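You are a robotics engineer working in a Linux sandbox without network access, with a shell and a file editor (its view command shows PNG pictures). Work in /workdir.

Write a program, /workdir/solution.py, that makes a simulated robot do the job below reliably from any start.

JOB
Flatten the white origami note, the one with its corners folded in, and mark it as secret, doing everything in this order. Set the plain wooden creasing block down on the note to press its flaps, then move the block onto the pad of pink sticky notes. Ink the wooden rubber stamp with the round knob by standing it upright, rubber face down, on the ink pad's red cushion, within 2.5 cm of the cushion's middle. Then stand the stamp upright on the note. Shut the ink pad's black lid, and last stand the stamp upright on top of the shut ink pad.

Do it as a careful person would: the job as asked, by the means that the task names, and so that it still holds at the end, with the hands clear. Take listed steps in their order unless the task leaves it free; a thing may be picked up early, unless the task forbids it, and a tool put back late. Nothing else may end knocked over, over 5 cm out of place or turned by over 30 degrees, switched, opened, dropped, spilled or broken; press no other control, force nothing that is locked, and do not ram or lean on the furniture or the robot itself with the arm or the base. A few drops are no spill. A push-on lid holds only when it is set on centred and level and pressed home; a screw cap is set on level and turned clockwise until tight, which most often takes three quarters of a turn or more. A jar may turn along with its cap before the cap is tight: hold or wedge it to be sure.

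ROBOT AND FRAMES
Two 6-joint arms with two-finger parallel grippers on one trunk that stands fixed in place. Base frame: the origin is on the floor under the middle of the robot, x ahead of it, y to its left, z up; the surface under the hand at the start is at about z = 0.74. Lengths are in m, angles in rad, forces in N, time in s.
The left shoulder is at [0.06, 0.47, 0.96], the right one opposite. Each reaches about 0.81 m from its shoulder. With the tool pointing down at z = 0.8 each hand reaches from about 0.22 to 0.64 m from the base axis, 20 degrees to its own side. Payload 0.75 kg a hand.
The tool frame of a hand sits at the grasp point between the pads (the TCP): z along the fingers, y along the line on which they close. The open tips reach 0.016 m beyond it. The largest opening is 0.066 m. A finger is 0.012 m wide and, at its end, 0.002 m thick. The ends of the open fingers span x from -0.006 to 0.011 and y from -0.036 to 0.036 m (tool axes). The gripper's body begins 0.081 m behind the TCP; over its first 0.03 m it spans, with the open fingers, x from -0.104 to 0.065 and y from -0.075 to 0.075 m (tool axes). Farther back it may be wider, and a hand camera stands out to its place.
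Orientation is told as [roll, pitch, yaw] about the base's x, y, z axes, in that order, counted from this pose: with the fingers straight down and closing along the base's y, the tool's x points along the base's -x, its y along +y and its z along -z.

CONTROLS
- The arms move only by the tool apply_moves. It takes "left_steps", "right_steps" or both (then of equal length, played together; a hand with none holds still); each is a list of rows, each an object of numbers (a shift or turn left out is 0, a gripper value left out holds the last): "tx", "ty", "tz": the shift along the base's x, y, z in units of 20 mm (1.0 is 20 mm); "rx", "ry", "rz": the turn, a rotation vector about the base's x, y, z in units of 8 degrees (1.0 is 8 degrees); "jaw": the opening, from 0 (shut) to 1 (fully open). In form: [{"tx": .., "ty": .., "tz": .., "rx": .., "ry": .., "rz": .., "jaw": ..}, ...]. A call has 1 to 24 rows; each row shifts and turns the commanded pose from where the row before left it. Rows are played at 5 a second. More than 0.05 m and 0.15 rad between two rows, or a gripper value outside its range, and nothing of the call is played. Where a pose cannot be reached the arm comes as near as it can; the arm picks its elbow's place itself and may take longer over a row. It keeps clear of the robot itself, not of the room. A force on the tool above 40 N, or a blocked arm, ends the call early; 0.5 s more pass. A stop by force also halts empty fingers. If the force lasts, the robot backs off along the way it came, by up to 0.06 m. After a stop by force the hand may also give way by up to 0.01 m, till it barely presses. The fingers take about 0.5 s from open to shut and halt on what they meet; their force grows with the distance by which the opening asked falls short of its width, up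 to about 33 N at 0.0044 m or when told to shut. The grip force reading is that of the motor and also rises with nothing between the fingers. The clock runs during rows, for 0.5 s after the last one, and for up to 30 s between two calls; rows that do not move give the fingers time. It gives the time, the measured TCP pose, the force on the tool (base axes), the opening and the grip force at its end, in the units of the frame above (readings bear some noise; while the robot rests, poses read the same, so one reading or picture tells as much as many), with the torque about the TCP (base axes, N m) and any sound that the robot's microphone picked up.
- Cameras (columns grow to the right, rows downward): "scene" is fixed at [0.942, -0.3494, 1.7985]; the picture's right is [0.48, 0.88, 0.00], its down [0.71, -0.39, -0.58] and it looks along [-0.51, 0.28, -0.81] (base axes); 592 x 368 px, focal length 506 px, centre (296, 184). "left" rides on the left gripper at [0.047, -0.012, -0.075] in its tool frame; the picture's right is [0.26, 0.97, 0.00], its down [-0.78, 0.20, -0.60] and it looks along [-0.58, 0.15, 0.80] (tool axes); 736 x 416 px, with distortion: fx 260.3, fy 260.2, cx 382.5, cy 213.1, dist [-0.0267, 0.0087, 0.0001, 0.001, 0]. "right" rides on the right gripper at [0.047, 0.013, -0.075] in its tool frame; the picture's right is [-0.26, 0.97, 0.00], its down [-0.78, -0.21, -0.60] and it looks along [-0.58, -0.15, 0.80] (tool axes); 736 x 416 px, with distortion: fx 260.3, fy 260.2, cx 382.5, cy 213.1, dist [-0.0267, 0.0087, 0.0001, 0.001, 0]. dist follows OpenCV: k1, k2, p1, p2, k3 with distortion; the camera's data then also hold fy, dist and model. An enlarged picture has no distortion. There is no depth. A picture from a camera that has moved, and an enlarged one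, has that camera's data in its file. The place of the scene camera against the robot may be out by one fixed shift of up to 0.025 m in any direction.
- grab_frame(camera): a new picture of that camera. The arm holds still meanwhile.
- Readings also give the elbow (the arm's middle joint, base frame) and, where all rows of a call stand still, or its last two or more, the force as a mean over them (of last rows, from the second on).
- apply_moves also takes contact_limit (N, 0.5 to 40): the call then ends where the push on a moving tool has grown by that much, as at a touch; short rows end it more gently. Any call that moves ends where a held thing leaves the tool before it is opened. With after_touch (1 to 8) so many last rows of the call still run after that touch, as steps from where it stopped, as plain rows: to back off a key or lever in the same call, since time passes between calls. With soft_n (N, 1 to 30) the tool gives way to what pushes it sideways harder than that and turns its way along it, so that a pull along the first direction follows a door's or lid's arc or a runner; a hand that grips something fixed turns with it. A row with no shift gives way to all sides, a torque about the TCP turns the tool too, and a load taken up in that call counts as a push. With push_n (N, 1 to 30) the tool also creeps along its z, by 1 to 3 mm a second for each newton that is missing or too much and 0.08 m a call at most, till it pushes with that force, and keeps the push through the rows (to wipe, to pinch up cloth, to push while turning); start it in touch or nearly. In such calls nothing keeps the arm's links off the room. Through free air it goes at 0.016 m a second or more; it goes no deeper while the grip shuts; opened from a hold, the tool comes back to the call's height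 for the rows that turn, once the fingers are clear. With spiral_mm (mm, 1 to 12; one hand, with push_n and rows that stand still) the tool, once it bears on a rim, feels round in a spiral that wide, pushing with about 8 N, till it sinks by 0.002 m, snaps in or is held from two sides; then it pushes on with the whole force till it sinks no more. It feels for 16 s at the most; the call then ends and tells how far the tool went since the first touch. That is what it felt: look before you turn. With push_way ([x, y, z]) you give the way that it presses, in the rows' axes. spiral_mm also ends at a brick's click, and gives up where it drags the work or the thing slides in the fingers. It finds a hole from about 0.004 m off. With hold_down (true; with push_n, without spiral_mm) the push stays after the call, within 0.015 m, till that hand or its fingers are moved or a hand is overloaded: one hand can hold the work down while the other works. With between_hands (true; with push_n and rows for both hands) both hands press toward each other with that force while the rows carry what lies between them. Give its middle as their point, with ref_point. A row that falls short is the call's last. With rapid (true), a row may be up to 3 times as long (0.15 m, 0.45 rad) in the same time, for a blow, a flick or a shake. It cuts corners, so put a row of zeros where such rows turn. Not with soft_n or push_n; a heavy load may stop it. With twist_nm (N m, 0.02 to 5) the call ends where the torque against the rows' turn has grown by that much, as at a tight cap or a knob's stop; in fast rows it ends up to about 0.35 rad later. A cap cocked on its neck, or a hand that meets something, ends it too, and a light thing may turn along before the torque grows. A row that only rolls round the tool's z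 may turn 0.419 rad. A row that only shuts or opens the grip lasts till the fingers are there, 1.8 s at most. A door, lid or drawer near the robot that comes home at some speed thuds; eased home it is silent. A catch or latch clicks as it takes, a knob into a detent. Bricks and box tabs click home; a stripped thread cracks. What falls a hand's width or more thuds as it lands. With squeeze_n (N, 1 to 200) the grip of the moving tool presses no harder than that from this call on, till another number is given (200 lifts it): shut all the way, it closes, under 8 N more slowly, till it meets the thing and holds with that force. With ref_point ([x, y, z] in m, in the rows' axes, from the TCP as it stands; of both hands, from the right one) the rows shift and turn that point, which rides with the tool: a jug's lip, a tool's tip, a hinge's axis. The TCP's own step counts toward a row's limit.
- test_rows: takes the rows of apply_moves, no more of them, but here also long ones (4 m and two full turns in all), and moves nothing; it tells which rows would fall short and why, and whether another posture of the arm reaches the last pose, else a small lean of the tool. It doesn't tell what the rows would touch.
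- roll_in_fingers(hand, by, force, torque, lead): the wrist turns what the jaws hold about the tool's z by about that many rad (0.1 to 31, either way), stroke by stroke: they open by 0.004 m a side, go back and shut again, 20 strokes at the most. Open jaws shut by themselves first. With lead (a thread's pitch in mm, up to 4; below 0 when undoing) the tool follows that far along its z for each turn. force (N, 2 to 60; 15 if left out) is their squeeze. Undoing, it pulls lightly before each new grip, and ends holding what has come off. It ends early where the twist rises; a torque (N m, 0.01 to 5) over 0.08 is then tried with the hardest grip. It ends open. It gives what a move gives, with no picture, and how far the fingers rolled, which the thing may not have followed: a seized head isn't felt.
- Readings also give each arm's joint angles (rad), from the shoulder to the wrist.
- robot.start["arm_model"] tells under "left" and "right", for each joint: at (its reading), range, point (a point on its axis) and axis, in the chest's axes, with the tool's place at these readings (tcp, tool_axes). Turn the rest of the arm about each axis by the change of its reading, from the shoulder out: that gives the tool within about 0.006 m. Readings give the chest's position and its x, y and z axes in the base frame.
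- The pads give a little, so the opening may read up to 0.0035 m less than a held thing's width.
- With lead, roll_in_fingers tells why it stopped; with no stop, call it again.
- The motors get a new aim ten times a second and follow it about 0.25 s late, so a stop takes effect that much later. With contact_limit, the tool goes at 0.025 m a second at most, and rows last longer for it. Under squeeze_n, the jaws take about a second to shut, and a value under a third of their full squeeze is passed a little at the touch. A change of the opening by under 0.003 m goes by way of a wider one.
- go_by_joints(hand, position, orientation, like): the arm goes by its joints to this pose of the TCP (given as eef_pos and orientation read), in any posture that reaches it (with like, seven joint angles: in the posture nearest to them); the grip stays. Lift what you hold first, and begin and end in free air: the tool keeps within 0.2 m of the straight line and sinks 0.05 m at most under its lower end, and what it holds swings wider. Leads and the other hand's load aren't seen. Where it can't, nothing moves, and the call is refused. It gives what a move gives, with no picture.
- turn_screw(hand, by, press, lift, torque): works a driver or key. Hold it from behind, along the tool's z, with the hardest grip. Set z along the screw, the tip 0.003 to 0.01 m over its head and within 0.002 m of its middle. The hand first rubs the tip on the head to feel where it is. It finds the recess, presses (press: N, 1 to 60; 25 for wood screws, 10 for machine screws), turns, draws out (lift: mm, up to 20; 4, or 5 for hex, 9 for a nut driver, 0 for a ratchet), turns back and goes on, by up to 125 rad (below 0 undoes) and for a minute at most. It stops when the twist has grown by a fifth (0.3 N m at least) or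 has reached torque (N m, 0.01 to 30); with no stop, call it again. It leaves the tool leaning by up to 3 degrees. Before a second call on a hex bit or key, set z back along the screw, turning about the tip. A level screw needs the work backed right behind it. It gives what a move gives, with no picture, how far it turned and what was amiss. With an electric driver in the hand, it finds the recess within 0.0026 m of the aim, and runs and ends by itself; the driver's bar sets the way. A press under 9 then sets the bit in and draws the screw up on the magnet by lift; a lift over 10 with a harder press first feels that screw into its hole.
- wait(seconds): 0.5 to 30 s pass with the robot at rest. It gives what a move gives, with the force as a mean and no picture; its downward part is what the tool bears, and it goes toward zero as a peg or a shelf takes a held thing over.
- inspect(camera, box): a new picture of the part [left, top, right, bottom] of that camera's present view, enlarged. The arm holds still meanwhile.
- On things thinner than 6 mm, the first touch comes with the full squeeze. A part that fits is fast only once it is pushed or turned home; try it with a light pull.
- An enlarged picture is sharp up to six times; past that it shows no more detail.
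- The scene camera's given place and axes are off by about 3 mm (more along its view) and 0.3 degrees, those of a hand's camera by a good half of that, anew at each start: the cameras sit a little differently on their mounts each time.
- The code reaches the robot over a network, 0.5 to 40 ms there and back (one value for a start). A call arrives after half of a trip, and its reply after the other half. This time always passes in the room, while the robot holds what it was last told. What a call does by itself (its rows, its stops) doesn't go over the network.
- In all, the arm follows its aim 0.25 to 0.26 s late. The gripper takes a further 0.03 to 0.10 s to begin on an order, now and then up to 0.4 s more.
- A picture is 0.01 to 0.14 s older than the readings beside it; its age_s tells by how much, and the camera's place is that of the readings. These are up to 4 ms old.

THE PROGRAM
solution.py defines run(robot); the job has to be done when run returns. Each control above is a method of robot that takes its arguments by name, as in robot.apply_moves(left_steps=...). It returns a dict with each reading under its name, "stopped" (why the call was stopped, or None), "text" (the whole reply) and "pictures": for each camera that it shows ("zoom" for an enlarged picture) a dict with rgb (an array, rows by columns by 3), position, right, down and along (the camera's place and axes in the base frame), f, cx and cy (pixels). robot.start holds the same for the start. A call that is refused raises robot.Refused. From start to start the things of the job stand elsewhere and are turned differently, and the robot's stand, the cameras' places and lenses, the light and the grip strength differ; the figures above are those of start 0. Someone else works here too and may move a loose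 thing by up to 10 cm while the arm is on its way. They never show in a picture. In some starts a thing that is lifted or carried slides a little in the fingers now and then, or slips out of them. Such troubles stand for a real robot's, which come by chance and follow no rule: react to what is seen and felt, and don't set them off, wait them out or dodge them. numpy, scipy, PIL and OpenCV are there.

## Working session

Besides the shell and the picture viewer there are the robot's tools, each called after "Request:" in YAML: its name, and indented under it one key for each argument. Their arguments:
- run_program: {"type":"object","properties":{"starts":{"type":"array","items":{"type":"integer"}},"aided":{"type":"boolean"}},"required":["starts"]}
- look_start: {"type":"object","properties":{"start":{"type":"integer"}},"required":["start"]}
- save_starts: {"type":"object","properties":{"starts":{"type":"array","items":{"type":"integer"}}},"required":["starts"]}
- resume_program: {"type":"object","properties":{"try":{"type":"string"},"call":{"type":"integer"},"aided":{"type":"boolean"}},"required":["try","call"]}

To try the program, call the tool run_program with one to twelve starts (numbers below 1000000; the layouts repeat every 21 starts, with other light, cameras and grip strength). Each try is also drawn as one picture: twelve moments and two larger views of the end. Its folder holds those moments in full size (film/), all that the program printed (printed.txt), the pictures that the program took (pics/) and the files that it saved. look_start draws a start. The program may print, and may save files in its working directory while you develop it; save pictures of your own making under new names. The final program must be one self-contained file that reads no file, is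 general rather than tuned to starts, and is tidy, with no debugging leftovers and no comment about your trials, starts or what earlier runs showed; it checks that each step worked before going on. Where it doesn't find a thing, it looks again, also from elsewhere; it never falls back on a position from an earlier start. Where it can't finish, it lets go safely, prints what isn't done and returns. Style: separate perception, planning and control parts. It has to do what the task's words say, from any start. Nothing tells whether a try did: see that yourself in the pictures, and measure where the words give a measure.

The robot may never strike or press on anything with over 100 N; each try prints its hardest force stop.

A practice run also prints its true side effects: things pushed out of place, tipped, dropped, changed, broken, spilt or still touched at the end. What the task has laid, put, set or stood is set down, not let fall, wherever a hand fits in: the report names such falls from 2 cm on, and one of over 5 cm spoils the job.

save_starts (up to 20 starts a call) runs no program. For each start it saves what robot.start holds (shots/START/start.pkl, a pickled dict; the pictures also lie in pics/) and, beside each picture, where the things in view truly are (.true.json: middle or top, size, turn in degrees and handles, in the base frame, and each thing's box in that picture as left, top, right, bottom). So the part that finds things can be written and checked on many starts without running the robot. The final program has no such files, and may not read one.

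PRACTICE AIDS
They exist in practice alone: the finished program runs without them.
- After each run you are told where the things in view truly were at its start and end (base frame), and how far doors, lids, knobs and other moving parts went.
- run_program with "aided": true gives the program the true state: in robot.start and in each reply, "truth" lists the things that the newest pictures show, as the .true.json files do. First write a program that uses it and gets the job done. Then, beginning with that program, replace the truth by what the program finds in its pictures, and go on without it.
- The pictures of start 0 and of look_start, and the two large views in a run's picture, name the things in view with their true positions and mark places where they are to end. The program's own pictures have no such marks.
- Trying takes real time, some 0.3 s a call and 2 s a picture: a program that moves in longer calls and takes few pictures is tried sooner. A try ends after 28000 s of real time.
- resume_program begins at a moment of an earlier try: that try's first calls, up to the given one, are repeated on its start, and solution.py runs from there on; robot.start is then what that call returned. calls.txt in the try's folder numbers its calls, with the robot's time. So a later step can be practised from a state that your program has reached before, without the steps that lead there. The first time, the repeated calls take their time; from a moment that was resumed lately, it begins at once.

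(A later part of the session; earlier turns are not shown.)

```bash
cd /workdir; ls; wc -l src/*; ls -d runs/* 2>/dev/null | tail -8; cat dev/sm.sh; cat dev/tr.sh; cat build.sh
```

```text
build.sh
dev
pics
runs
shots
solution.py
src
start0
  330 src/a_geometry.py
  684 src/b_perception.py
  308 src/c_planning.py
  162 src/d_control.py
  277 src/e_job.py
 1761 total
runs/012_start4
runs/013_start0
runs/013_start1
runs/013_start4
runs/014_start1
runs/014_start11
runs/014_start4
runs/014_start8
#!/bin/sh
for d in /workdir/runs/$1*; do r=$(basename $d); echo "== $r"; /workdir/dev/tr.sh $r 0 9999 "${2:-MOVED|EVENT|LETGO|PLAN|PRINT|POT|HOOK|END}" | sed "s/^ *\([0-9]*\)\.[0-9] c[0-9]* /\1 /; s/apply_moves//; s/rubber //; s/folded //; s/creasing //; s/true underside//; s/Trying again,as/!/; s/PRINT //; s/PLAN //; s/sticky notes/sticky/; s/ink pad/pad/; s/ side -*0 //; s/cost //; s/EVENT \[('heard','\([a-z]*\)')\] None/\1/" | cut -c1-90 | tr '\n' '|'; echo; done
#!/bin/sh
# run from to [grep]
sed 's/, /,/g; s/  */ /g; s/np.float64//g' /workdir/runs/$1/trace.txt | awk -v a=${2:-0} -v b=${3:-9999} '$1>=a && $1<=b' | grep -E "${4:-.}" | cut -c1-${W:-170}
#!/bin/sh
cd /workdir
if [ "$1" = final ]; then cat src/*.py > solution.py; else cat src/*.py dev/hook.py $1 > solution.py; fi
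python3 -c "import ast;ast.parse(open('solution.py').read())" && wc -l solution.py
```

```bash
cd /workdir; cat src/e_job.py
```

```text
# ======================================================================================
# The job
# ======================================================================================

ATTEMPTS = 8
HELD_OPENING = {STAMP: (0.018, 0.034), BLOCK: (0.017, 0.039)}
PAPER_GAP = 0.002  # things are let go on the note's springy flaps: the note slides from under a hand that presses
PLACING_TOLERANCE = {NOTE: 0.045, STICKY: 0.022, PAD: 0.019}


@dataclass
class Load:
    """A thing in a hand, with the tool's pose in its frame and the pose that it was taken from."""
    arm: Arm
    name: str
    grasp: np.ndarray
    origin: np.ndarray


class Job:
    def __init__(self, robot):
        self.world, self.rig = World(), Rig(robot)
        self.arms = self.rig.arms
        self.eyes, self.planner = Eyes(self.rig, self.world), Planner(self.world, self.arms)
        eye = np.array(robot.start["pictures"]["scene"]["position"])
        self.parking = {side: self.planner.parking(side, eye) for side in self.arms}
        self.load = None

    def steps(self):
        return [("find the things on the desk", self.survey),
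                ("set the block on the note", partial(self.put, BLOCK, NOTE)),
                ("move the block on to the sticky notes", partial(self.put, BLOCK, STICKY)),
                ("ink the stamp", partial(self.put, STAMP, PAD)),
                ("stand the stamp on the note", self.mark_note),
                ("shut the ink pad", self.shut_lid),
                ("stand the stamp on the shut ink pad", partial(self.put, STAMP, PAD, inked=True)),
                ("check that all has stayed in place", self.check_result)]

    def persist(self, step):
        """Carry out a step, starting it afresh after each setback."""
        for _ in range(ATTEMPTS):
            try:
                self.free_hands()
                return step()
            except Setback as setback:
                print(f"Trying again, as {setback}.")
        raise Impossible("too many attempts went wrong")

    # Steps

    def survey(self):
        """Find the things, and from them the errors of the arms' joints and of the scene camera."""
        self.park()
        scene = self.rig.shoot("scene")
        proofs = [proof for name in THINGS if (proof := self.eyes.seek(scene, name, upright=True))]
        if len(proofs) < 2:
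            raise Setback("the scene camera shows too few of the things")
        middle = np.mean([pose[:3, 3] for pose in self.world.poses.values()], axis=0)
        shots = []
        for side, arm in self.arms.items():
            for tool in self.planner.lookouts(side, middle):
                self.travel(arm, tool)
                shots.append(self.rig.shoot(side))
        agreement = self.rig.calibration.fit([scene] + proofs + shots, self.world)
        if min(agreement.values()) < 0.55:
            raise Setback("the cameras do not agree on where the things are")
        self.park()
        self.eyes.cross_check([scene] + shots + [self.rig.shoot(side) for side in self.arms])
        for name in THINGS:
            if name not in self.world.poses:
                self.find(name)

    def put(self, name, target, inked=False):
        """Set a thing down on a target and let go. An inked stamp is left on the desk on its way only if it must be."""
        for _ in range(4):
            self.eyes.review()
            for thing in (name, target):
                if thing not in self.world.poses:
                    self.find(thing)
            plan = self.planner.transfer(name, target, self.eyes.bare_desk, stopover_cost=40 if inked else 4)
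            arm = self.arms[plan.side]
            self.pick(arm, name, plan.grasp)
            self.set_down(self.bring(target, plan.stopover))
            self.rig.call("wait", seconds=1)
            self.find(name, arm)
            if plan.stopover is None:
                self.find(target, arm)
                if self.rests_on(name, target):
                    return
        raise Setback(f"the {name} does not rest on the {target}")

    def mark_note(self):
        self.put(STAMP, NOTE, inked=True)
        if self.world.note_colour != "inked":
            self.put(STAMP, PAD)
            raise Setback("the stamp has left no mark")

    def shut_lid(self):
        self.eyes.review()
        side, stroke = self.planner.lid_stroke()
        arm, expected = self.arms[side], self.world.poses[PAD]
        self.travel(arm, at_height(stroke[0], TRAVEL_HEIGHT))
        self.find(PAD, arm)
        if differ(self.world.poses[PAD], expected, 0.012, 8 * DEG):
            raise Setback(f"the {PAD} has moved")
        stroke = self.world.poses[PAD] @ inv(expected) @ stroke
        arm.set_opening(0.002, rows=2)
        arm.reach(at_height(stroke[0], TRAVEL_HEIGHT), tolerance=0.004)
        arm.reach(stroke[0], STEADY, tolerance=0.004)
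        arm.follow(arm.chain.solve(stroke[1:-1]), GENTLE)
        arm.lower_till_borne(stroke[-1])
        self.free_hands()
        if not self.eyes.read_lid(side) or self.world.lid_angle > 0:
            raise Setback("the lid is not seen to be shut")

    def check_result(self):
        self.park()
        for name, target in ((BLOCK, STICKY), (STAMP, PAD)):
            self.find(name)
            self.find(target)
            if not self.rests_on(name, target):
                self.put(name, target, inked=name == STAMP)

    def rests_on(self, name, target):
        pose = self.world.poses[name]
        return gap(pose, self.world.poses[target]) < PLACING_TOLERANCE[target] and (name == BLOCK or lean(pose) < 10 * DEG)

    # Looking

    def find(self, name, arm=None):
        """Locate a thing: from where the arms are, then with them out of the way, then with them over the desk."""
        if self.eyes.locate(name, arm and arm.side):
            return
        if self.load:
            raise Setback(f"the {name} is out of sight")
        self.park()
        if self.eyes.locate(name):
            return
        last_place = self.world.poses[name][:3, 3] if name in self.world.poses else work_grid(0.1, DESK_Z).mean((0, 1))
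        for side in self.arms:
            for tool in self.planner.lookouts(side, last_place):
                self.travel(self.arms[side], tool)
                if self.eyes.locate(name, side):
                    return
        raise Impossible(f"the {name} is nowhere to be seen")

    # Moving and handling

    def travel(self, arm, tool):
        self.park(but=arm)
        route = self.planner.route(arm.side, tool, self.load and self.load.name)
        arm.follow(route, STEADY if self.load else BRISK)

    def park(self, but=None):
        for side, arm in self.arms.items():
            if arm is not but and differ(arm.tool, self.parking[side], 0.05, 20 * DEG):
                arm.follow(self.planner.route(side, self.parking[side]), BRISK)

    def pick(self, arm, name, grasp):
        """Come down on a thing, looking at it on the way, grip it and lift it."""
        expected = self.world.poses[name]
        self.travel(arm, at_height(expected @ grasp @ shift(0, 0, -0.03), TRAVEL_HEIGHT))
        for rise in (0.035, 0):
            self.find(name, arm)
            if differ(self.world.poses[name], expected, 0.025, 25 * DEG):
                raise Setback(f"the {name} has moved")
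            tool = self.world.poses[name] @ grasp
            if gap(arm.tool, tool) > 0.05:
                self.travel(arm, at_height(tool, TRAVEL_HEIGHT))
            if not rise:
                arm.set_opening(APPROACH_OPENING[name], rows=1)
                arm.reach(shift(0, 0, max(arm.tool[Z, 3] - tool[Z, 3], 0.03)) @ tool, tolerance=0.006)
            arm.reach(shift(0, 0, rise) @ tool, STEADY if rise else GENTLE, tolerance=0.005)
        self.eyes.confirm(self.eyes.view(arm.side), name, NEAR_HAND)
        origin = self.world.poses[name]
        if differ(origin @ grasp, tool, 0.015, 25 * DEG):
            raise Setback(f"the {name} has moved")
        arm.reach(origin @ grasp)
        arm.set_opening(HELD_OPENING[name][1], rows=3)
        self.load = Load(arm, name, grasp, origin)
        arm.grip_rising()
        lifted = hover_over(name, origin, grasp)
        arm.move(at_height(lifted, KNOB_HEIGHT + CARRY_HEIGHT) if name == STAMP else lifted)

    def check_grip(self):
        narrowest, widest = HELD_OPENING[self.load.name]
        if not narrowest < self.load.arm.opening < widest:
            raise Setback(f"the {self.load.name} is not held properly")

    def inspect_load(self):
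        load = self.load
        self.check_grip()
        load.grasp = self.eyes.in_hand(load.arm.side, load.name, load.arm.tool, load.grasp)
        self.world.poses[load.name] = load.arm.tool @ inv(load.grasp)

    def bring(self, target, stopover):
        """Carry the load till it hangs over its goal, whatever has shifted meanwhile; gives that goal."""
        load, side = self.load, self.load.arm.side
        self.inspect_load()
        for _ in range(5):
            if stopover is None:
                goals = goals_on(self.world, load.name, target)
            else:
                goals = stopover[None], np.zeros(1)
            goal = self.planner.goal(side, load.name, load.grasp, goals)
            if goal is None:
                raise Setback(f"the {target} is out of reach with this grip")
            aim, expected = hover_over(load.name, goal, load.grasp), self.world.poses[target]
            self.travel(load.arm, aim)
            self.inspect_load()
            if stopover is None:
                self.find(target, load.arm)
                goal = self.world.poses[target] @ inv(expected) @ goal
            if not differ(hover_over(load.name, goal, load.grasp), aim, 0.01, 8 * DEG):
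                return goal
        raise Setback(f"the {load.name} does not come to rest over the {target}")

    def set_down(self, goal):
        load = self.load
        load.arm.reach(hover_over(load.name, goal, load.grasp), tolerance=0.005)
        if load.name == STAMP and self.world.support(goal[:3, 3])[0] == NOTE:
            self.imprint(goal)
        self.release(goal)
        self.free_hands()

    def imprint(self, goal):
        """Press the stamp briefly on the note, a little deeper each time, till the ink shows."""
        arm, tool = self.load.arm, goal @ self.load.grasp
        for depth in np.arange(0.001, 0.015, 0.003):
            if self.world.note_colour == "inked":
                break
            arm.reach(shift(0, 0, 0.01 + PAPER_GAP) @ tool, tolerance=0.004)
            arm.dab(shift(0, 0, -depth) @ tool)
            self.eyes.read_note_colour()

    def release(self, pose):
        """Lower the load to a resting pose and let go of it."""
        load = self.load
        if self.world.support(pose[:3, 3])[0] == NOTE:
            load.arm.let_go_at(shift(0, 0, PAPER_GAP) @ pose @ load.grasp, APPROACH_OPENING[load.name])
        else:
            load.arm.lower_till_borne(pose @ load.grasp)
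            load.arm.set_opening(APPROACH_OPENING[load.name])
        self.world.poses[load.name], self.load = pose, None

    def free_hands(self):
        """Put back what is still held, open the hands and raise them clear of the things."""
        load = self.load
        if load and load.arm.opening > 0.008:
            if gap(load.arm.tool, load.origin @ load.grasp) > 0.01:
                self.travel(load.arm, hover_over(load.name, load.origin, load.grasp))
            self.release(load.origin)
        elif load:
            self.load = None
            del self.world.poses[load.name]
        for arm in self.arms.values():
            if arm.tool[Z, 3] < DESK_Z + TRAVEL_HEIGHT - 0.02:
                arm.follow(arm.chain.solve(np.linspace(arm.tool, at_height(arm.tool, TRAVEL_HEIGHT), 4)), STEADY)
            if arm.opening < FULL_OPENING - 0.004:
                arm.set_opening(FULL_OPENING, rows=2)


def run(robot):
    job = Job(robot)
    remaining = job.steps()
    try:
        while remaining:
            job.persist(remaining[0][1])
            remaining.pop(0)
    except Impossible as reason:
        print(f"Stopped, as {reason}. Not done: {'; '.join(title for title, _ in remaining)}.")
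    try:
        job.persist(job.park)
    except Impossible:
        print("Not done: move the hands clear.")
```

```bash
cd /workdir; cat src/d_control.py
```

```text
# ======================================================================================
# Control
# ======================================================================================

ROW_UNITS = np.repeat([0.02, 8 * DEG], 3)
LONGEST_SHIFT, LONGEST_TURN, MOST_ROWS = 0.045, 0.14, 24
BRISK, STEADY, GENTLE = 0.035, 0.02, 0.008  # metres a row


class Arm:
    """Moves one arm to true poses, making up for the sag and the friction of its soft joints."""
    # Each joint trails its command: by a sag, and by its friction in the way it last turned. Both grow with load.
    SAG_PER_LEVER = np.array([0, -46, -24, 0, 0, 0]) / 1000
    FRICTION, FRICTION_PER_LEVER = np.array([[2.3, 8, 5.5, 2, 2.3, 2.8], [0, 21, 0, 0, 0, 0]]) / 1000

    def __init__(self, rig, side):
        self.rig, self.side, self.chain = rig, side, rig.calibration.chains[side]
        self.slack = np.zeros(6)  # where each joint's command stands within its friction band, from -1 to 1

    @property
    def offsets(self):
        return self.rig.calibration.offsets[self.side]

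    @property
    def reading(self):
        return self.chain.posture(self.rig.readings[f"{self.side}_joint angles"])

    @property
    def posture(self):
        return self.reading + self.offsets

    @property
    def tool(self):
        return self.chain.tool(self.posture)

    @property
    def opening(self):
        return max(self.rig.readings[f"{self.side}_opening"], 0.0)

    def follow(self, postures, pace):
        self._play(self._rows_through(postures, pace))

    def move(self, tool, pace=GENTLE):
        self.follow(self.chain.solve(tool), pace)

    def reach(self, tool, pace=GENTLE, tolerance=0.003):
        """Go straight to a pose nearby and correct what is left over."""
        for _ in range(4):
            if not differ(self.tool, tool, tolerance, 1.5 * DEG):
                break
            self.move(tool, pace)
            if norm(self.tool[:3, 3] - tool[:3, 3]) > 0.014:
                raise Setback(f"the {self.side} hand falls short of where it should go")

    def lower_till_borne(self, tool, step=0.003):
        """Come down on a pose in small steps till the hand no longer follows, then take the pressure off."""
        self.reach(shift(0, 0, 3 * step) @ tool)
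        self.move(shift(0, 0, -2 * step) @ self.tool)
        surplus = 0.0
        for _ in range(10):
            height = self.tool[Z, 3]
            self.move(shift(0, 0, -step) @ self.tool)
            sunk = height - self.tool[Z, 3]
            surplus = surplus + step - sunk if sunk < 0.75 * step else 0.0
            if sunk < 0.5 * step and surplus > (0.004 if height < tool[Z, 3] + step else 0.007):
                return self._play(self._rows(np.eye(4), shift(0, 0, surplus)))
        raise Setback(f"nothing bears the {self.side} hand")

    def dab(self, tool):
        """Dip to a pose and come back at once."""
        back = self.posture
        dip = self.chain.solve(tool)
        self._play(self._rows_through(dip, STEADY) + self._rows_through(back, STEADY, start=dip))

    def set_opening(self, opening, rows=5):
        self._play(self._jaw_rows(opening, rows) + [{"tz": 0.0}])

    def grip_rising(self):
        """Shut the jaws while the hand begins to rise, so that they do not wedge the thing downward."""
        rows = self._rows_through(self.chain.solve(shift(0, 0, 0.006) @ self.tool), 0.0025)
        self._play([{**row, "jaw": 0.0} for row in rows])

    def let_go_at(self, tool, opening):
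        """Come down on a pose and open the jaws on arriving, so that the hand never bears on what lies there."""
        self.reach(shift(0, 0, 0.01) @ tool)
        self._play(self._rows_through(self.chain.solve(tool), GENTLE) + self._jaw_rows(opening, 4))

    def _rows_through(self, postures, pace, start=None):
        """Rows that lead through postures, starting and ending softly."""
        path = np.vstack([self.posture if start is None else start, postures]) - self.offsets
        tools = self.chain.tool(path)
        efforts = [max(norm(b[:3, 3] - a[:3, 3]) / pace, max(norm(turn_between(a, b)), abs(swing).max()) / (4 * pace))
                   for a, b, swing in zip(tools, tools[1:], np.diff(path, axis=0))]
        progress = np.append(0, np.cumsum(efforts))
        count = int(np.ceil(progress[-1])) + 1
        speeds = np.minimum(np.minimum(np.arange(count), np.arange(count)[::-1]) + 1, 2)
        marks = np.append(0, np.cumsum(speeds)) / speeds.sum() * progress[-1]
        path = np.column_stack([np.interp(marks, progress, joint) for joint in path.T])
        slacks, turning = [self.slack], np.ptp(path, axis=0) > 0.0015
        for swing in np.diff(path, axis=0):
            slacks.append(np.clip(slacks[-1] + turning * swing / 0.0007, -1, 1))
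        self.slack = slacks[-1]
        commands = self._commands(path, np.array(slacks))
        return [row for a, b in zip(commands, commands[1:]) for row in self._rows(a, b)]

    def _commands(self, readings, slacks):
        """The tool poses to command so that the joints come to these readings."""
        _, fore, tool = self.chain.links(readings)
        outward = turn(Z, readings[:, 0])[:, :3, X]
        elbow = ((fore[:, :3, 3] - self.chain.shoulder) * outward).sum(1)
        hand = ((self.chain.wrist(tool) + 0.4 * self.chain.hand * tool[:, :3, Z]) * outward).sum(1)
        levers = np.zeros_like(readings)
        levers[:, 1], levers[:, 2] = hand + 0.3 * elbow, hand - elbow
        friction = self.FRICTION + self.FRICTION_PER_LEVER * levers
        return self.chain.tool(readings + self.SAG_PER_LEVER * levers + friction * slacks)

    @staticmethod
    def _rows(start, end):
        move = np.append(end[:3, 3] - start[:3, 3], turn_between(start, end))
        count = int(max(norm(move[:3]) / LONGEST_SHIFT, norm(move[3:]) / LONGEST_TURN)) + 1
        return [dict(zip(("tx", "ty", "tz", "rx", "ry", "rz"), map(float, move / count / ROW_UNITS)))] * count

    def _jaw_rows(self, opening, count):
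        return [{"jaw": float(min(width / FULL_OPENING, 1))} for width in np.linspace(self.opening, opening, count + 1)[1:]]

    def _play(self, rows):
        for start in range(0, len(rows), MOST_ROWS):
            reply = self.rig.call("apply_moves", **{f"{self.side}_steps": rows[start:start + MOST_ROWS]})
            if reply["stopped"]:
                self.slack = -np.sign(self.SAG_PER_LEVER)  # a stop drops the command's lead, so the arm sags
                raise Setback(f"the {self.side} arm was stopped: {reply['stopped']}")


class Rig:
    """The robot: its latest readings, its arms and its cameras."""

    def __init__(self, robot):
        self.robot, self.readings = robot, dict(robot.start)
        chest = np.array(robot.start["chest position"])
        chains = {side: Chain(robot.start["arm_model"][side], chest) for side in ("left", "right")}
        self.calibration = Calibration(chains)
        self.arms = {side: Arm(self, side) for side in chains}

    def call(self, control, **arguments):
        try:
            reply = getattr(self.robot, control)(**arguments)
        except self.robot.Refused as refusal:
            raise Setback(f"{control} was refused: {refusal}") from refusal
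        self.readings.update(reply)
        return reply

    def shoot(self, camera, part=None):
        """A new picture from a camera, or an enlarged one of a part of its view."""
        if part is None:
            picture = self.call("grab_frame", camera=camera)["pictures"][camera]
        else:
            picture = self.call("inspect", camera=camera, box=[int(edge) for edge in part])["pictures"]["zoom"]
        view = View.from_picture(picture, [])
        return Shot(camera, view, view.pose, {side: arm.reading for side, arm in self.arms.items()},
                    {side: arm.opening for side, arm in self.arms.items()})
```

```bash
cd /workdir; cat src/c_planning.py
```

```text
# ======================================================================================
# Planning
# ======================================================================================

BARRED = 100.0  # cost of what cannot be done
AMPLE = 0.04  # clearance beyond which nothing is gained
CARRY_HEIGHT = 0.04  # of a carried thing's underside over the desk
TRAVEL_HEIGHT = 0.12  # of an empty hand's grasp point over the desk
TIP_GAP = 0.007  # between the fingertips and the surface under a grasped block
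APPROACH_OPENING = {BLOCK: 0.05, STAMP: 0.056}
HEADINGS = np.arange(0, 360, 15)


@lru_cache(maxsize=None)
def hand_points(opening_mm):
    return np.vstack([solid.skin(0.012) for solid in fingers(opening_mm)]
                     + [solid.skin(0.022) for solid in HAND_BODY + [HAND_CAMERA]])


@lru_cache(maxsize=None)
def thing_points(name):
    return np.vstack([solid.skin(0.012) for solid in solids_of(SHAPES[name], np.eye(4))])


def clearance(points, solids):
    """For each row of points, the least distance to any of the solids."""
    least = np.full(points.shape[:-1], AMPLE)
    lowest, highest = points.min((0, 1)), points.max((0, 1))
    for solid in solids:
        low, high = solid.corners.min(0) - AMPLE, solid.corners.max(0) + AMPLE
        if (low < highest).all() and (high > lowest).all():
            near = ((points > low) & (points < high)).all(-1)
            least[near] = np.minimum(least[near], solid.distance(points[near]))
    return least.min(-1)


def crowding(room):
    return 8 * ramp(room, 0.03, 0.002) ** 3 + BARRED * ramp(room, 0.002, 0)


def strain(arm, tools):
    """Cost of holding each tool pose; it grows toward full stretch, the joints' ends and a straight wrist."""
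    postures = arm.chain.solve(tools) - arm.offsets
    stretch = norm(arm.chain.wrist(tools), axis=-1) / (arm.chain.upper + arm.chain.fore)
    room = np.minimum(postures - arm.chain.limits[:, 0], arm.chain.limits[:, 1] - postures).min(-1)
    forearm_roll, bend, wrist_roll = np.moveaxis(abs(postures[..., 3:]), -1, 0)
    return (2 * ramp(stretch, 0.88, 0.97) ** 2 + 30 * ramp(stretch, 0.96, 0.99) ** 2
            + 3 * ramp(room, 0.2, 0.02) ** 2 + 4 * ramp(bend, 0.6, 0.2) ** 2
            + 0.2 * forearm_roll ** 2 + 0.06 * wrist_roll ** 2
            + BARRED * ((stretch > 0.99) | (room < 0.02) | (bend < 0.2) | (forearm_roll > 2.3)))


def attitudes(headings, tilts, leans=(0,)):
    """Tool orientations by heading, tilt about the closing line and lean of that line, in degrees."""
    heading, tilt, sideways = (grid.ravel() * DEG for grid in np.meshgrid(headings, tilts, leans))
    return turn(Z, heading) @ turn(X, sideways) @ turn(Y, -tilt) @ TOOL_DOWN, tilt, sideways


def underside(name, pose):
    return carry(pose, thing_points(name))[:, Z].min()


def footprint(pose):
    """Level frame under the block's middle, with x along the block, whichever face it lies on."""
    level = turn(Z, np.arctan2(pose[Y, X], pose[X, X]))
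    points = carry(inv(level) @ pose, thing_points(BLOCK))
    x, y, _ = (points.min(0) + points.max(0)) / 2
    return level @ shift(x, y, points[:, Z].min())


def grasps_of(name, pose):
    """Tool poses in a thing's frame by which it can be held, and their costs."""
    if name == STAMP:
        lying = lean(pose) > 45 * DEG
        turns, tilt, sideways = attitudes(HEADINGS, range(-90 if lying else 0, 91 if lying else 61, 10), (-12, 0, 12))
        grasps = shift(0, 0, KNOB_HEIGHT) @ turns @ shift(-0.003, 0, -0.005 if lying else 0.002)
        return grasps, tilt ** 2 + 10 * sideways ** 2
    turns, tilt, sideways = attitudes((0, 180), range(-30, 51, 10), (-20, -10, 0, 10, 20))
    turns = turns @ shift(0, 0, -TIP_REACH / 2)
    tips = np.vstack([finger.corners for finger in fingers(round(APPROACH_OPENING[BLOCK] * 1000))])
    turns[:, Z, 3] += TIP_GAP - spread_over(turns, tips)[..., Z].min(1)
    offsets = (-0.02, 0, 0.02)
    return (np.vstack([inv(pose) @ footprint(pose) @ shift(along, 0, 0) @ turns for along in offsets]),
            np.concatenate([1.5 * tilt ** 2 + 14 * abs(sideways) + 80 * abs(along) for along in offsets]))


def goals_at(world, name, places, place_costs, misfit=0.0):
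    """Resting poses of a thing at each place and heading; `misfit` is the cost of lying across a place's x."""
    rest = nearest_rest(name, world.poses[name]) if name == BLOCK else np.eye(4)
    poses = np.array(places)[:, None] @ turn(Z, HEADINGS * DEG) @ rest
    costs = np.array(place_costs)[:, None] + misfit * np.sin(HEADINGS * DEG) ** 2
    return poses.reshape(-1, 4, 4), costs.ravel()


def goals_on(world, name, target):
    """Poses in which a thing may be left on a target, and their costs."""
    if target == NOTE and name == BLOCK:
        spots, misfit = [(0, 0.004, 0)], 16.0  # where the tips of the flaps meet
    elif target == NOTE:
        spots, misfit = [(0, -0.002, 0), (0, -0.012, 0.7), (0, -0.022, 2)], 0.0
    elif target == PAD and world.lid_angle > 0:
        spots, misfit = [(0, -0.004, 0), (-0.013, -0.004, 2), (0.013, -0.004, 2), (0, -0.011, 1.5)], 1.0
    else:
        spots, misfit = [(0, 0, 0), (-0.012, 0, 2), (0.012, 0, 2), (0, -0.01, 2), (0, 0.01, 2)], 0.3 * (target == PAD)
    base = world.poses[target]
    top = world.support(base[:3, 3])[1] - base[Z, 3]
    poses, costs = goals_at(world, name, [base @ shift(x, y, top) for x, y, _ in spots], np.array(spots)[:, 2], misfit)
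    return poses, costs + (snag_risk(inv(base) @ poses) if (name, target) == (STAMP, NOTE) else 0)


def snag_risk(poses):
    """Cost of the stamp's poses on the note: a flap that its foot barely covers may spring up over it."""
    foot = spread_over(poses, thing_points(STAMP))
    overlaps = [np.minimum(side * foot[..., X] - FLAP_TIP, foot[..., Y]).max(1) for side in (-1, 1)]
    return 3 * ramp(np.abs(overlaps), 0.018, 0.004).sum(0)


def hover_over(name, pose, grasp):
    """The tool's pose while it holds a thing at carrying height over a resting pose."""
    return shift(0, 0, max(0.025, DESK_Z + CARRY_HEIGHT - underside(name, pose))) @ pose @ grasp


def at_height(tool, height):
    """A tool pose raised, if need be, to a height over the desk."""
    return shift(0, 0, max(0, DESK_Z + height - tool[Z, 3])) @ tool


@dataclass
class Transfer:
    """One pick and place. `stopover` is where the thing is left if one grasp cannot take it to the target."""
    side: str
    grasp: np.ndarray
    cost: float
    stopover: np.ndarray = None


class Planner:
    """Chooses arms, grasps, goals and routes. Of an arm it reads chain, offsets, posture, tool and opening."""

    def __init__(self, world, arms):
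        self.world, self.arms = world, arms

    def hold_costs(self, side, name, poses, grasps):
        """Cost of coming down on a thing and holding it, for each of its poses (all on one level) and each grasp."""
        tools = (poses[:, None] @ grasps).reshape(-1, 4, 4)
        keys = (tools.reshape(-1, 16) @ np.sqrt(np.arange(2, 18))).round(7)
        _, first, back = np.unique(keys, return_index=True, return_inverse=True)
        tools, floor = tools[first], underside(name, poses[0])
        solids = [solid for solid in self.world.solids(without=(name, NOTE)) if solid.corners[:, Z].max() > floor + 0.003]
        hand = hand_points(round(APPROACH_OPENING[name] * 1000))
        costs = strain(self.arms[side], tools)
        in_reach = np.flatnonzero(costs < BARRED)
        for start in range(0, len(in_reach), 300):
            chosen = in_reach[start:start + 300]
            points = spread_over(tools[chosen], hand)
            room = np.minimum(clearance(points, solids), clearance(points + [0, 0, 0.035], solids))
            room = np.minimum(room, points[:, hand[:, Z] < -0.05, Z].min(1) - DESK_Z)
            costs[chosen] += crowding(room) + BARRED * (points[..., Z].min(1) < floor - 0.002)
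        return costs[back].reshape(len(poses), len(grasps))

    def leave_costs(self, side, name, goals, grasps):
        """Cost of leaving a thing at each goal from each grasp."""
        poses, costs = goals
        lifted = spread_over(poses, thing_points(name)) + [0, 0, 0.025]
        costs = costs + crowding(clearance(lifted, self.world.solids(without=(name, NOTE))))
        return self.hold_costs(side, name, poses, grasps) + costs[:, None]

    def stopovers(self, name, bare_desk, count=10):
        """Goals on free parts of the desk that both arms reach well."""
        spots = work_grid(0.02, DESK_Z).reshape(-1, 3)
        room = np.min([solid.distance(spots + [0, 0, height]) for solid in self.world.solids(without=(name,))
                       for height in (0, 0.07)], axis=0)
        farthest = np.max([norm((spots - arm.chain.shoulder)[:, :2], axis=1) for arm in self.arms.values()], axis=0)
        costs = (4 * ramp(room, 0.09, 0.05) ** 2 + BARRED * (room < 0.05) + 3 * (1 - bare_desk(spots))
                 + 2 * norm(spots - self.world.poses[name][:3, 3], axis=1))
        ranks, chosen = costs + 3 * ramp(farthest, 0.55, 0.75), []
        for _ in range(count):
            chosen.append(ranks.argmin())
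            ranks[norm(spots - spots[chosen[-1]], axis=1) < 0.05] = np.inf
        return goals_at(self.world, name, [shift(*spot) for spot in spots[chosen]], costs[chosen])

    def transfer(self, name, target, bare_desk, stopover_cost):
        """The next pick and place that brings a thing to a target."""
        pose = self.world.poses[name]
        grasps, grasp_costs = grasps_of(name, pose)
        goals = goals_on(self.world, name, target)
        take = {side: self.hold_costs(side, name, pose[None], grasps)[0] + grasp_costs for side in self.arms}
        leave = {side: self.leave_costs(side, name, goals, grasps).min(0) for side in self.arms}
        plans = [Transfer(side, grasps[costs.argmin()], costs.min())
                 for side in self.arms for costs in [take[side] + leave[side]]]
        if min(plan.cost for plan in plans) > stopover_cost + 2:
            stops = self.stopovers(name, bare_desk)
            at_stop = {side: self.leave_costs(side, name, stops, grasps) for side in self.arms}
            onward = np.min([(at_stop[side] + grasp_costs + leave[side]).min(1) for side in self.arms], axis=0)
            for side in self.arms:
                costs = take[side] + at_stop[side] + (onward - stops[1])[:, None] + stopover_cost
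                stop, grasp = np.unravel_index(costs.argmin(), costs.shape)
                plans.append(Transfer(side, grasps[grasp], costs.min(), stops[0][stop]))
        best = min(plans, key=lambda plan: plan.cost)
        if best.cost >= BARRED:
            raise Setback(f"no hand can take the {name} to the {target}")
        return best

    def goal(self, side, name, grasp, goals):
        """The best of the goals for a thing that is already held; None if none is within reach."""
        costs = self.leave_costs(side, name, goals, grasp[None])[:, 0]
        costs += [1.5 * norm(turn_between(self.world.poses[name], pose)) ** 0.5 for pose in goals[0]]
        return goals[0][costs.argmin()] if costs.min() < BARRED else None

    def route(self, side, end, load=None):
        """Postures that take a hand, and the thing named by `load`, to a pose: up, across or around, and down."""
        arm, start = self.arms[side], self.arms[side].tool
        solids = self.world.solids(without=(load, NOTE))
        for other in self.arms.values():
            solids += other.chain.solids(other.posture, other.opening) if other is not arm else []
        points = hand_points(round(arm.opening * 1000))
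        if load:
            points = np.vstack([points, carry(inv(start) @ self.world.poses[load], thing_points(load))])
        lowest = min(start[Z, 3], end[Z, 3]) - DESK_Z
        if load:
            lowest = max(lowest, start[Z, 3] - underside(load, self.world.poses[load]) + CARRY_HEIGHT - 0.005)
        elif gap(start, end) > 0.04:
            lowest = max(lowest, TRAVEL_HEIGHT)
        detours = [np.zeros(3)] + [radius * turn(Z, angle)[:3, X] for radius in (0.06, 0.12)
                                   for angle in np.arange(8) * np.pi / 4]
        options = sorted((((30 if load else 6) * rise + 8 * norm(detour), rise, detour)
                          for rise in (0, 0.02, 0.04, 0.07, 0.11, 0.16, 0.21) for detour in detours),
                         key=lambda option: option[0])
        best_cost, best = np.inf, None
        for cost, rise, detour in options:
            if cost >= best_cost - 0.3:
                break
            tools = self._path(arm, start, end, lowest + rise, detour)
            swept, postures, strains = spread_over(tools, points), arm.chain.solve(tools), strain(arm, tools)
            risks = crowding(np.minimum(clearance(swept, solids), swept[..., Z].min(1) - DESK_Z) - 0.006)
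            leeway = ramp(np.minimum(*(norm(swept - ends, axis=2).max(1) for ends in swept[[0, -1]])), 0.06, 0.03)
            cost += (np.max(risks - leeway * risks[[0, -1]].max()).clip(0) + strains.max() - strains[[0, -1]].max()
                     + BARRED * (abs(np.diff(postures, axis=0)).max() > 0.8))
            if cost < best_cost:
                best_cost, best = cost, postures
        if best_cost >= BARRED:
            raise Setback(f"the {side} hand has no clear way")
        return best

    @staticmethod
    def _path(arm, start, end, height, detour):
        """Tool poses along a path; across, the tool turns as it does when the joints turn evenly."""
        up, over = at_height(start, height), at_height(end, height)
        share = np.linspace(0, 1, 21)[:, None]
        across = arm.chain.tool(np.linspace(arm.chain.solve(up), arm.chain.solve(over), len(share)))
        across[:, :3, 3] = (1 - share) * up[:3, 3] + share * over[:3, 3] + np.sin(np.pi * share) * detour
        return np.vstack([np.linspace(start, up, 5)[:-1], across, np.linspace(over, end, 5)[1:]])

    def lid_stroke(self):
        """The arm, and the poses of its shut fingers, that push the lid from behind along its arc till it is shut."""
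        pad, opened = self.world.poses[PAD], self.world.lid_angle
        lid, others = [LID.moved(pad @ lid_pose(opened))], self.world.solids(without=(PAD, NOTE))
        outward = (pad @ lid_pose(opened))[:3, Z]
        turns, tilts, _ = attitudes(HEADINGS, range(0, 51, 10))
        best = BARRED, None, None
        for (side, arm), along, run_up in product(self.arms.items(), (0, -0.03, 0.03), (0.022, 0.035, 0.05, 0.065)):
            arc = (pad @ lid_pose(np.linspace(opened, 0, 9)) @ shift(along, -0.022, LID_TOP))[:, :3, 3]
            tips = np.vstack([arc[0] + run_up * outward, arc])
            for attitude, tilt in zip(turns, tilts):
                tools = np.tile(attitude, (len(tips), 1, 1))
                tools[:, :3, 3] = tips - TIP_REACH * attitude[:3, Z] + [0, 0, 0.006 * np.sin(tilt)]
                hooking = max(attitude[:3, Z] @ pad[:3, Y], 0)
                cost = (strain(arm, tools).max() + tilt ** 2 + 6 * hooking ** 2 + 40 * abs(along) + 10 * run_up
                        + 0.5 * (attitude[:3, Y] @ pad[:3, Y]) ** 2)
                if cost < best[0]:
                    points = spread_over(tools, hand_points(0))
                    cost += (crowding(clearance(points, others).min()) + crowding(2 * clearance(points[:1], lid)[0])
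                             + BARRED * (points[..., Z].min() < DESK_Z + 0.005))
                    best = min(best, (cost, side, tools), key=lambda option: option[0])
        if best[1] is None:
            raise Setback("no hand can get behind the lid")
        return best[1:]

    def above_shoulder_line(self, side, heading, distance, height, facing=None, tilt=0.0):
        """A tool pose at a heading and distance from an arm's shoulder, its camera facing outward or a point."""
        x, y, _ = self.arms[side].chain.shoulder
        place = shift(x, y, DESK_Z + height) @ turn(Z, heading) @ shift(distance, 0, 0)
        if facing is not None:
            ahead, left, _ = carry(inv(place), facing)
            place = place @ turn(Z, np.clip(np.arctan2(left, ahead), -2, 2))
        return place @ turn(Y, -tilt) @ TOOL_DOWN

    def parking(self, side, eye):
        """A pose on the arm's own side in which it hides least of the desk from the scene camera."""
        arm, spots = self.arms[side], work_grid(0.03, DESK_Z).reshape(-1, 3)
        weights = np.exp(-(norm(spots - spots.mean(0), axis=1) / 0.3) ** 2)

        def hidden(tool):
            solids = arm.chain.solids(arm.chain.solve(tool), FULL_OPENING)
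            return weights @ np.any([solid.grown(0.02).hides(eye, spots) for solid in solids], axis=0)

        outward = np.sign(arm.chain.shoulder[Y])
        tools = [self.above_shoulder_line(side, outward * angle * DEG, 0.29, 0.26) for angle in (-10, 5, 20, 35)]
        return tools[np.argmin([hidden(tool) + 1.5 * rank for rank, tool in enumerate(tools)])]

    def lookouts(self, side, point):
        """Poses, above everything on the desk, from which a hand's camera sees a point from different sides."""
        x, y, _ = point - self.arms[side].chain.shoulder
        heading, inward = np.arctan2(y, x), -np.sign(self.arms[side].chain.shoulder[Y])
        return [self.above_shoulder_line(side, heading + inward * aside * DEG, distance, 0.23, point, tilt * DEG)
                for aside, distance, tilt in ((-25, 0.5, 0), (20, 0.46, -10), (0, 0.36, 0))]
```

```bash
cd /workdir; dev/sm.sh 014; cat dev/hook.py
```

```text
== 014_start1
37 p22 POT [2.0,-1.0] [56,31,60,63,64,65,56,65]|81 p66 block -> note right 7.8 tilt 36 side -20 |114 p71 ! the block is not held properly.|129 p90 block -> note right 12.7 tilt 36 side 20 |169 p93 EVENT [] stopped in row 3 (right hand): the held thing left the tool; the commande|169 p93 ! the right arm was stopped: stopped in row 3 (right hand): the held thing left th|188 p112 ! no hand can take the block to the note.|188 p114 ! no hand can take the block to the note.|188 p116 ! no hand can take the block to the note.|188 p118 ! no hand can take the block to the note.|188 p120 ! no hand can take the block to the note.|188 p122 ! no hand can take the block to the note.|188 p122 Stopped,as too many attempts went wrong. Not done: set the block on the note; mov|317 p122 END cpu 219|
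== 014_start11
43 p19 POT [-3.0,-1.0] [56,63,60,31,4,48,64,65]|43 p21 block -> note right 6.3 tilt 30|88 p28 LETGO  [(2.2,6)]|91 p28 MOVED block [-1.0,1.0,-13.0] |96 p32 block -> sticky left 2.0 tilt 30 side 1 |135 p40 MOVED sticky [6.0,-4.0,0.0] |140 p43 stamp -> pad right 3.1 tilt 40|180 p56 stamp -> note left 1.3 tilt 30|210 p66 MOVED note [-4.5,0.5] |214 p68 MOVED note [-12.5,-2.4] |216 p69 MOVED note [-20.5,-2.4] |216 p70 LETGO  [(1.8,2)]|218 p70 MOVED stamp [-1.0,2.0,-12.0] |237 p79 thud|245 p83 stamp -> pad left 0.8 tilt 30|283 p101 END cpu 53|
== 014_start4
44 p19 POT [-13.0,-6.0] [63,40,0,-13,-7,21,56,65]|44 p20 block -> note right 0.2 tilt 0|68 p27 LETGO  [(4.7,4)]|71 p27 MOVED block [-2.0,0.0,-17.0] |76 p31 block -> sticky right 0.7 tilt 30|118 p42 stamp -> pad right 2.2 tilt 32 side 12 |158 p51 stamp -> note left 1.0 tilt 23 side 12 |195 p61 LETGO  [(2.1,0)]|198 p61 MOVED stamp [0.0,1.0,-13.0] |217 p68 thud|224 p72 stamp -> pad left 0.5 tilt 20|234 p75 MOVED note [9.0,-0.5] |258 p88 END cpu 33|
== 014_start8
14 p7 MOVED eraser [183.0,477.0,3.0] |38 p16 POT [-6.0,-1.0] [64,60,24,-4,-18,-4,24,60]|38 p17 block -> note right 3.8 tilt 22 side -10 |61 p24 LETGO  [(2.6,5)]|65 p24 MOVED block [1.0,-1.0,-15.0] |69 p28 block -> sticky right 0.2 tilt 0|100 p34 MOVED sticky [4.0,2.0,0.0] |105 p37 stamp -> pad left 0.9 tilt 20|136 p46 stamp -> note left 4.6 tilt 40|161 p55 MOVED note [8.9,13.2] |161 p56 LETGO  [(0.0,2)]|164 p56 MOVED stamp [1.0,0.0,-10.0] |189 p69 stamp -> pad left 2.0 tilt 40|225 p89 END cpu 31|


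# ---- development trace ----
import pickle as _pk, time as _tm, traceback as _tb, copy as _cp
_L=[];_T={};_F=[];_st={'n':0,'pic':0,'clock':0}
def _say(*a): _F.append(f"{_st['clock']:6.1f} c{_st['n']} p{_st['pic']} "+' '.join(str(x) for x in a))
def _mm(v): return np.round(np.asarray(v)*1e3,1).tolist()
def _dg(v): return np.round(np.degrees(v),1).tolist()
def _tp(t):
    if 'own_corners' in t:
        oc=np.array(t['own_corners']);x=oc[2]-oc[3];yaw=np.arctan2(x[1],x[0]);m=(oc[2]+oc[3])/2
        if (np.array(t['centre'])-m)@turn(Z,yaw)[:3,1]<0: yaw+=np.pi
        return shift(m[0],m[1],0.74)@turn(Z,yaw)@shift(0,.001,0)
    return shift(t['centre'][0],t['centre'][1],t['foot_top_z'][0])@turn(Z,t['yaw']*DEG)
def _err(n,p):
    if n not in _T or p is None: return ''
    t=_tp(_T[n]);sym={STICKY:90,STAMP:180}.get(n,360)
    return f"err {_mm(p[:3,3]-t[:3,3])} yaw {(np.degrees(turn_between(t,p)[2])+sym/2)%sym-sym/2:.0f} lean {np.degrees(lean(p)):.0f}/{_T[n].get('tilt')}"
def _wrap(o,n,post=None,pre=None):
    f=o[n] if isinstance(o,dict) else getattr(o,n)
    def g(*a,**k):
        c=pre(*a,**k) if pre else None
        t=_tm.process_time();r=f(*a,**k);_st['dt']=_tm.process_time()-t
        if post:
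            try: post(r,c,*a,**k)
            except Exception: _say('HOOK',_tb.format_exc())
        return r
    if isinstance(o,dict): o[n]=g
    else: setattr(o,n,g)
def _call(r,c,s,control,**k):
    _st['n']+=1;_st['clock']=r.get('clock',_st['clock'])
    for t in r.get('truth',[]):
        n=t['name']
        if n in _T and not (n in (BLOCK,STAMP) and any(norm(a.tool[:3,3]-t['centre'])<0.04 and a.opening<0.04 for a in s.arms.values())) and 'centre' in t:
            d=(_tp(t)[:3,3]-_tp(_T[n])[:3,3])[:2] if n==NOTE else np.subtract(t['centre'],_T[n]['centre'])
            if norm(d)>(0.009 if n in(BLOCK,STAMP) else 0.0039) and (n in THINGS or n in('pencil pot','eraser','tape dispenser','pencil')): _say('MOVED',n,_mm(d),control)
        _T[n]=t
    if r.get('pictures'): _st['pic']+=1
    _L.append(dict(kind='call',control=control,args=k,reply={x:y for x,y in r.items() if x not in('truth','pictures')},slack={h:a.slack.copy() for h,a in s.arms.items()},ctx=_st.get('ctx'),truth={n:_T[n] for n in THINGS if n in _T}))
    snd=[(x,y) for x,y in r.items() if 'sound' in x or 'hear' in x]
    if snd or r.get('stopped'): _say('EVENT',snd,r.get('stopped'))
_wrap(Rig,'call',_call)
def _shoot(r,c,s,camera,part=None):
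    r.view.tag=(_st['pic'],camera+('Z' if part is not None else ''))
    _L.append(dict(kind='shot',id=_st['pic'],camera=camera,rgb=r.view.rgb,focal=r.view.focal,centre=r.view.centre,read_pose=r.read_pose,postures=r.postures,openings=r.openings,truth=dict(_T)))
_wrap(Rig,'shoot',_shoot)
def _vs(v): return dict(id=v.tag[0],pose=v.pose,parts=[(x.corners,x.planes,x.radius) for x in v.robot_parts])
def _ws(w): return dict(poses=dict(w.poses),lid=w.lid_angle,colour=w.note_colour,clutter=[x.corners for x in w.clutter])
def _sg(fn):
    def post(r,c,view,world,name,*a,**k):
        _st['depth']-=1
        if _st['depth'] or not hasattr(view,'tag'): return
        _L.append(dict(kind=fn,view=_vs(view),world=_ws(world),name=name,a=a,k=k,res=(r.pose,r.support,r.fill,r.shown)))
        if fn!='search_at' or view.tag[1][-1]=='Z': _say('  ',fn,view.tag,name[-5:],f'{r.score:.2f} (s{r.support:.2f} f{r.fill:.2f} v{r.shown:.2f})',_err(name,r.pose),'T' if k.get('toppled') else '',
            f"d {_mm((inv(a[0])@r.pose@a[1])[:3,3])} {_dg(turn_between(np.eye(4),inv(a[0])@r.pose@a[1]))}" if fn=='find_in_hand' else '','' if r.sure else 'UNSURE')
    def pre(*a,**k): _st['depth']=_st.get('depth',0)+1
    _wrap(globals(),fn,post,pre)
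for _n in('track','search_at','find_in_hand'): _sg(_n)
def _fol(r,c,s,p,pace,**k):
    t=s.chain.tool(np.atleast_2d(p)[-1]);_L.append(dict(kind='follow',side=s.side,target=np.atleast_2d(p)[-1]-s.offsets,start=c[1],end=s.reading))
    _say('    mv',s.side[0],'by',_mm(t[:3,3]-c[0][:3,3]),'miss',_mm(s.tool[:3,3]-t[:3,3]),_dg(norm(turn_between(t,s.tool))),'z',_mm(s.tool[2,3]-.74),'F',s.rig.readings[s.side+'_contact_force'],'op',_mm(s.opening),*k)
_wrap(Arm,'follow',_fol,lambda s,*a,**k:(s.tool,s.reading))
def _under(s,t): return [(_mm(_T[n]['foot_top_z'][0]-.74+t[2,3]-s.tool[2,3]),_T[n]['tilt']) for n in (BLOCK,STAMP) if n in _T and norm(s.tool[:3,3]-_T[n]['centre'])<.04]
_wrap(Arm,'let_go_at',None,lambda s,t,o:_say('LETGO true underside',_under(s,t)))
_wrap(Arm,'dab',None,lambda s,t:_say('DAB true underside',_under(s,t)))
_wrap(Arm,'grip_rising',lambda r,c,s:_say('GRIP',_mm(s.opening)))
_wrap(Arm,'set_opening',lambda r,c,s,o,**k:_say('    jaw',s.side[0],o,'->',_mm(s.opening),s.rig.readings[s.side+'_gripper_force'],'drift',_mm(s.tool[:3,3]-c[:3,3])),lambda s,*a,**k:s.tool)
_wrap(Arm,'lower_till_borne',lambda r,c,s,t,**k:(_st.update(ctx=None),_say('   borne at',_mm(s.tool[:3,3]-t[:3,3]))),lambda *a,**k:_st.update(ctx='lower'))
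_wrap(Calibration,'fit',lambda r,c,s,shots,w:_say('CAL',np.round(list(r.values()),2),{h:_dg(o) for h,o in s.offsets.items()},_mm(s.scene_error),f"{_st['dt']:.0f}s",[_err(n,p) for n,p in w.poses.items()]))
_wrap(globals(),'pot_solids',lambda r,c,*a:_say('POT',_mm(r[0].middle[:2]-_T.get('pencil pot',{}).get('centre',[0,0])[:2]),[int(1e3*((r[1].corners-r[0].middle)@turn(Z,a*np.pi/4)[:3,0]).max()) for a in range(8)]))
_wrap(globals(),'consensus',lambda r,c,v,w,n:_say('CONS',n,_err(n,r),r is None,f"{_st['dt']:.0f}s"))
_wrap(Planner,'transfer',lambda r,c,s,n,t,*a,**k:_say('PLAN',n,'->',t,r.side,f'cost {r.cost:.1f} tilt {np.degrees(np.arccos(-r.grasp[2,2])):.0f} side {np.degrees(np.arcsin(r.grasp[2,1])):.0f}','' if r.stopover is None else f'STOPOVER {_mm(r.stopover[:2,3])}'))
_wrap(Eyes,'read_lid',lambda r,c,s,*a:_say('STATE',a,r,s.world.note_colour,_dg(s.world.lid_angle),_T.get('ink pad lid',{}).get('now')))
_print=print
def print(*a): _say('PRINT',*a);_print(*a)
_run=run
def run(robot):
    for t in robot.start.get('truth',[]): _T[t['name']]=t
    try: _run(robot)
    except Exception: print(_tb.format_exc())
    _say('END',f'cpu {_tm.process_time():.0f}')
    open('trace.txt','w').write('\n'.join(_F)+'\n')
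    _pk.dump(dict(log=[{k:v for k,v in e.items() if k!='rgb'} for e in _L],start={k:v for k,v in robot.start.items() if k!='pictures'}),open('log.pkl','wb'))
```

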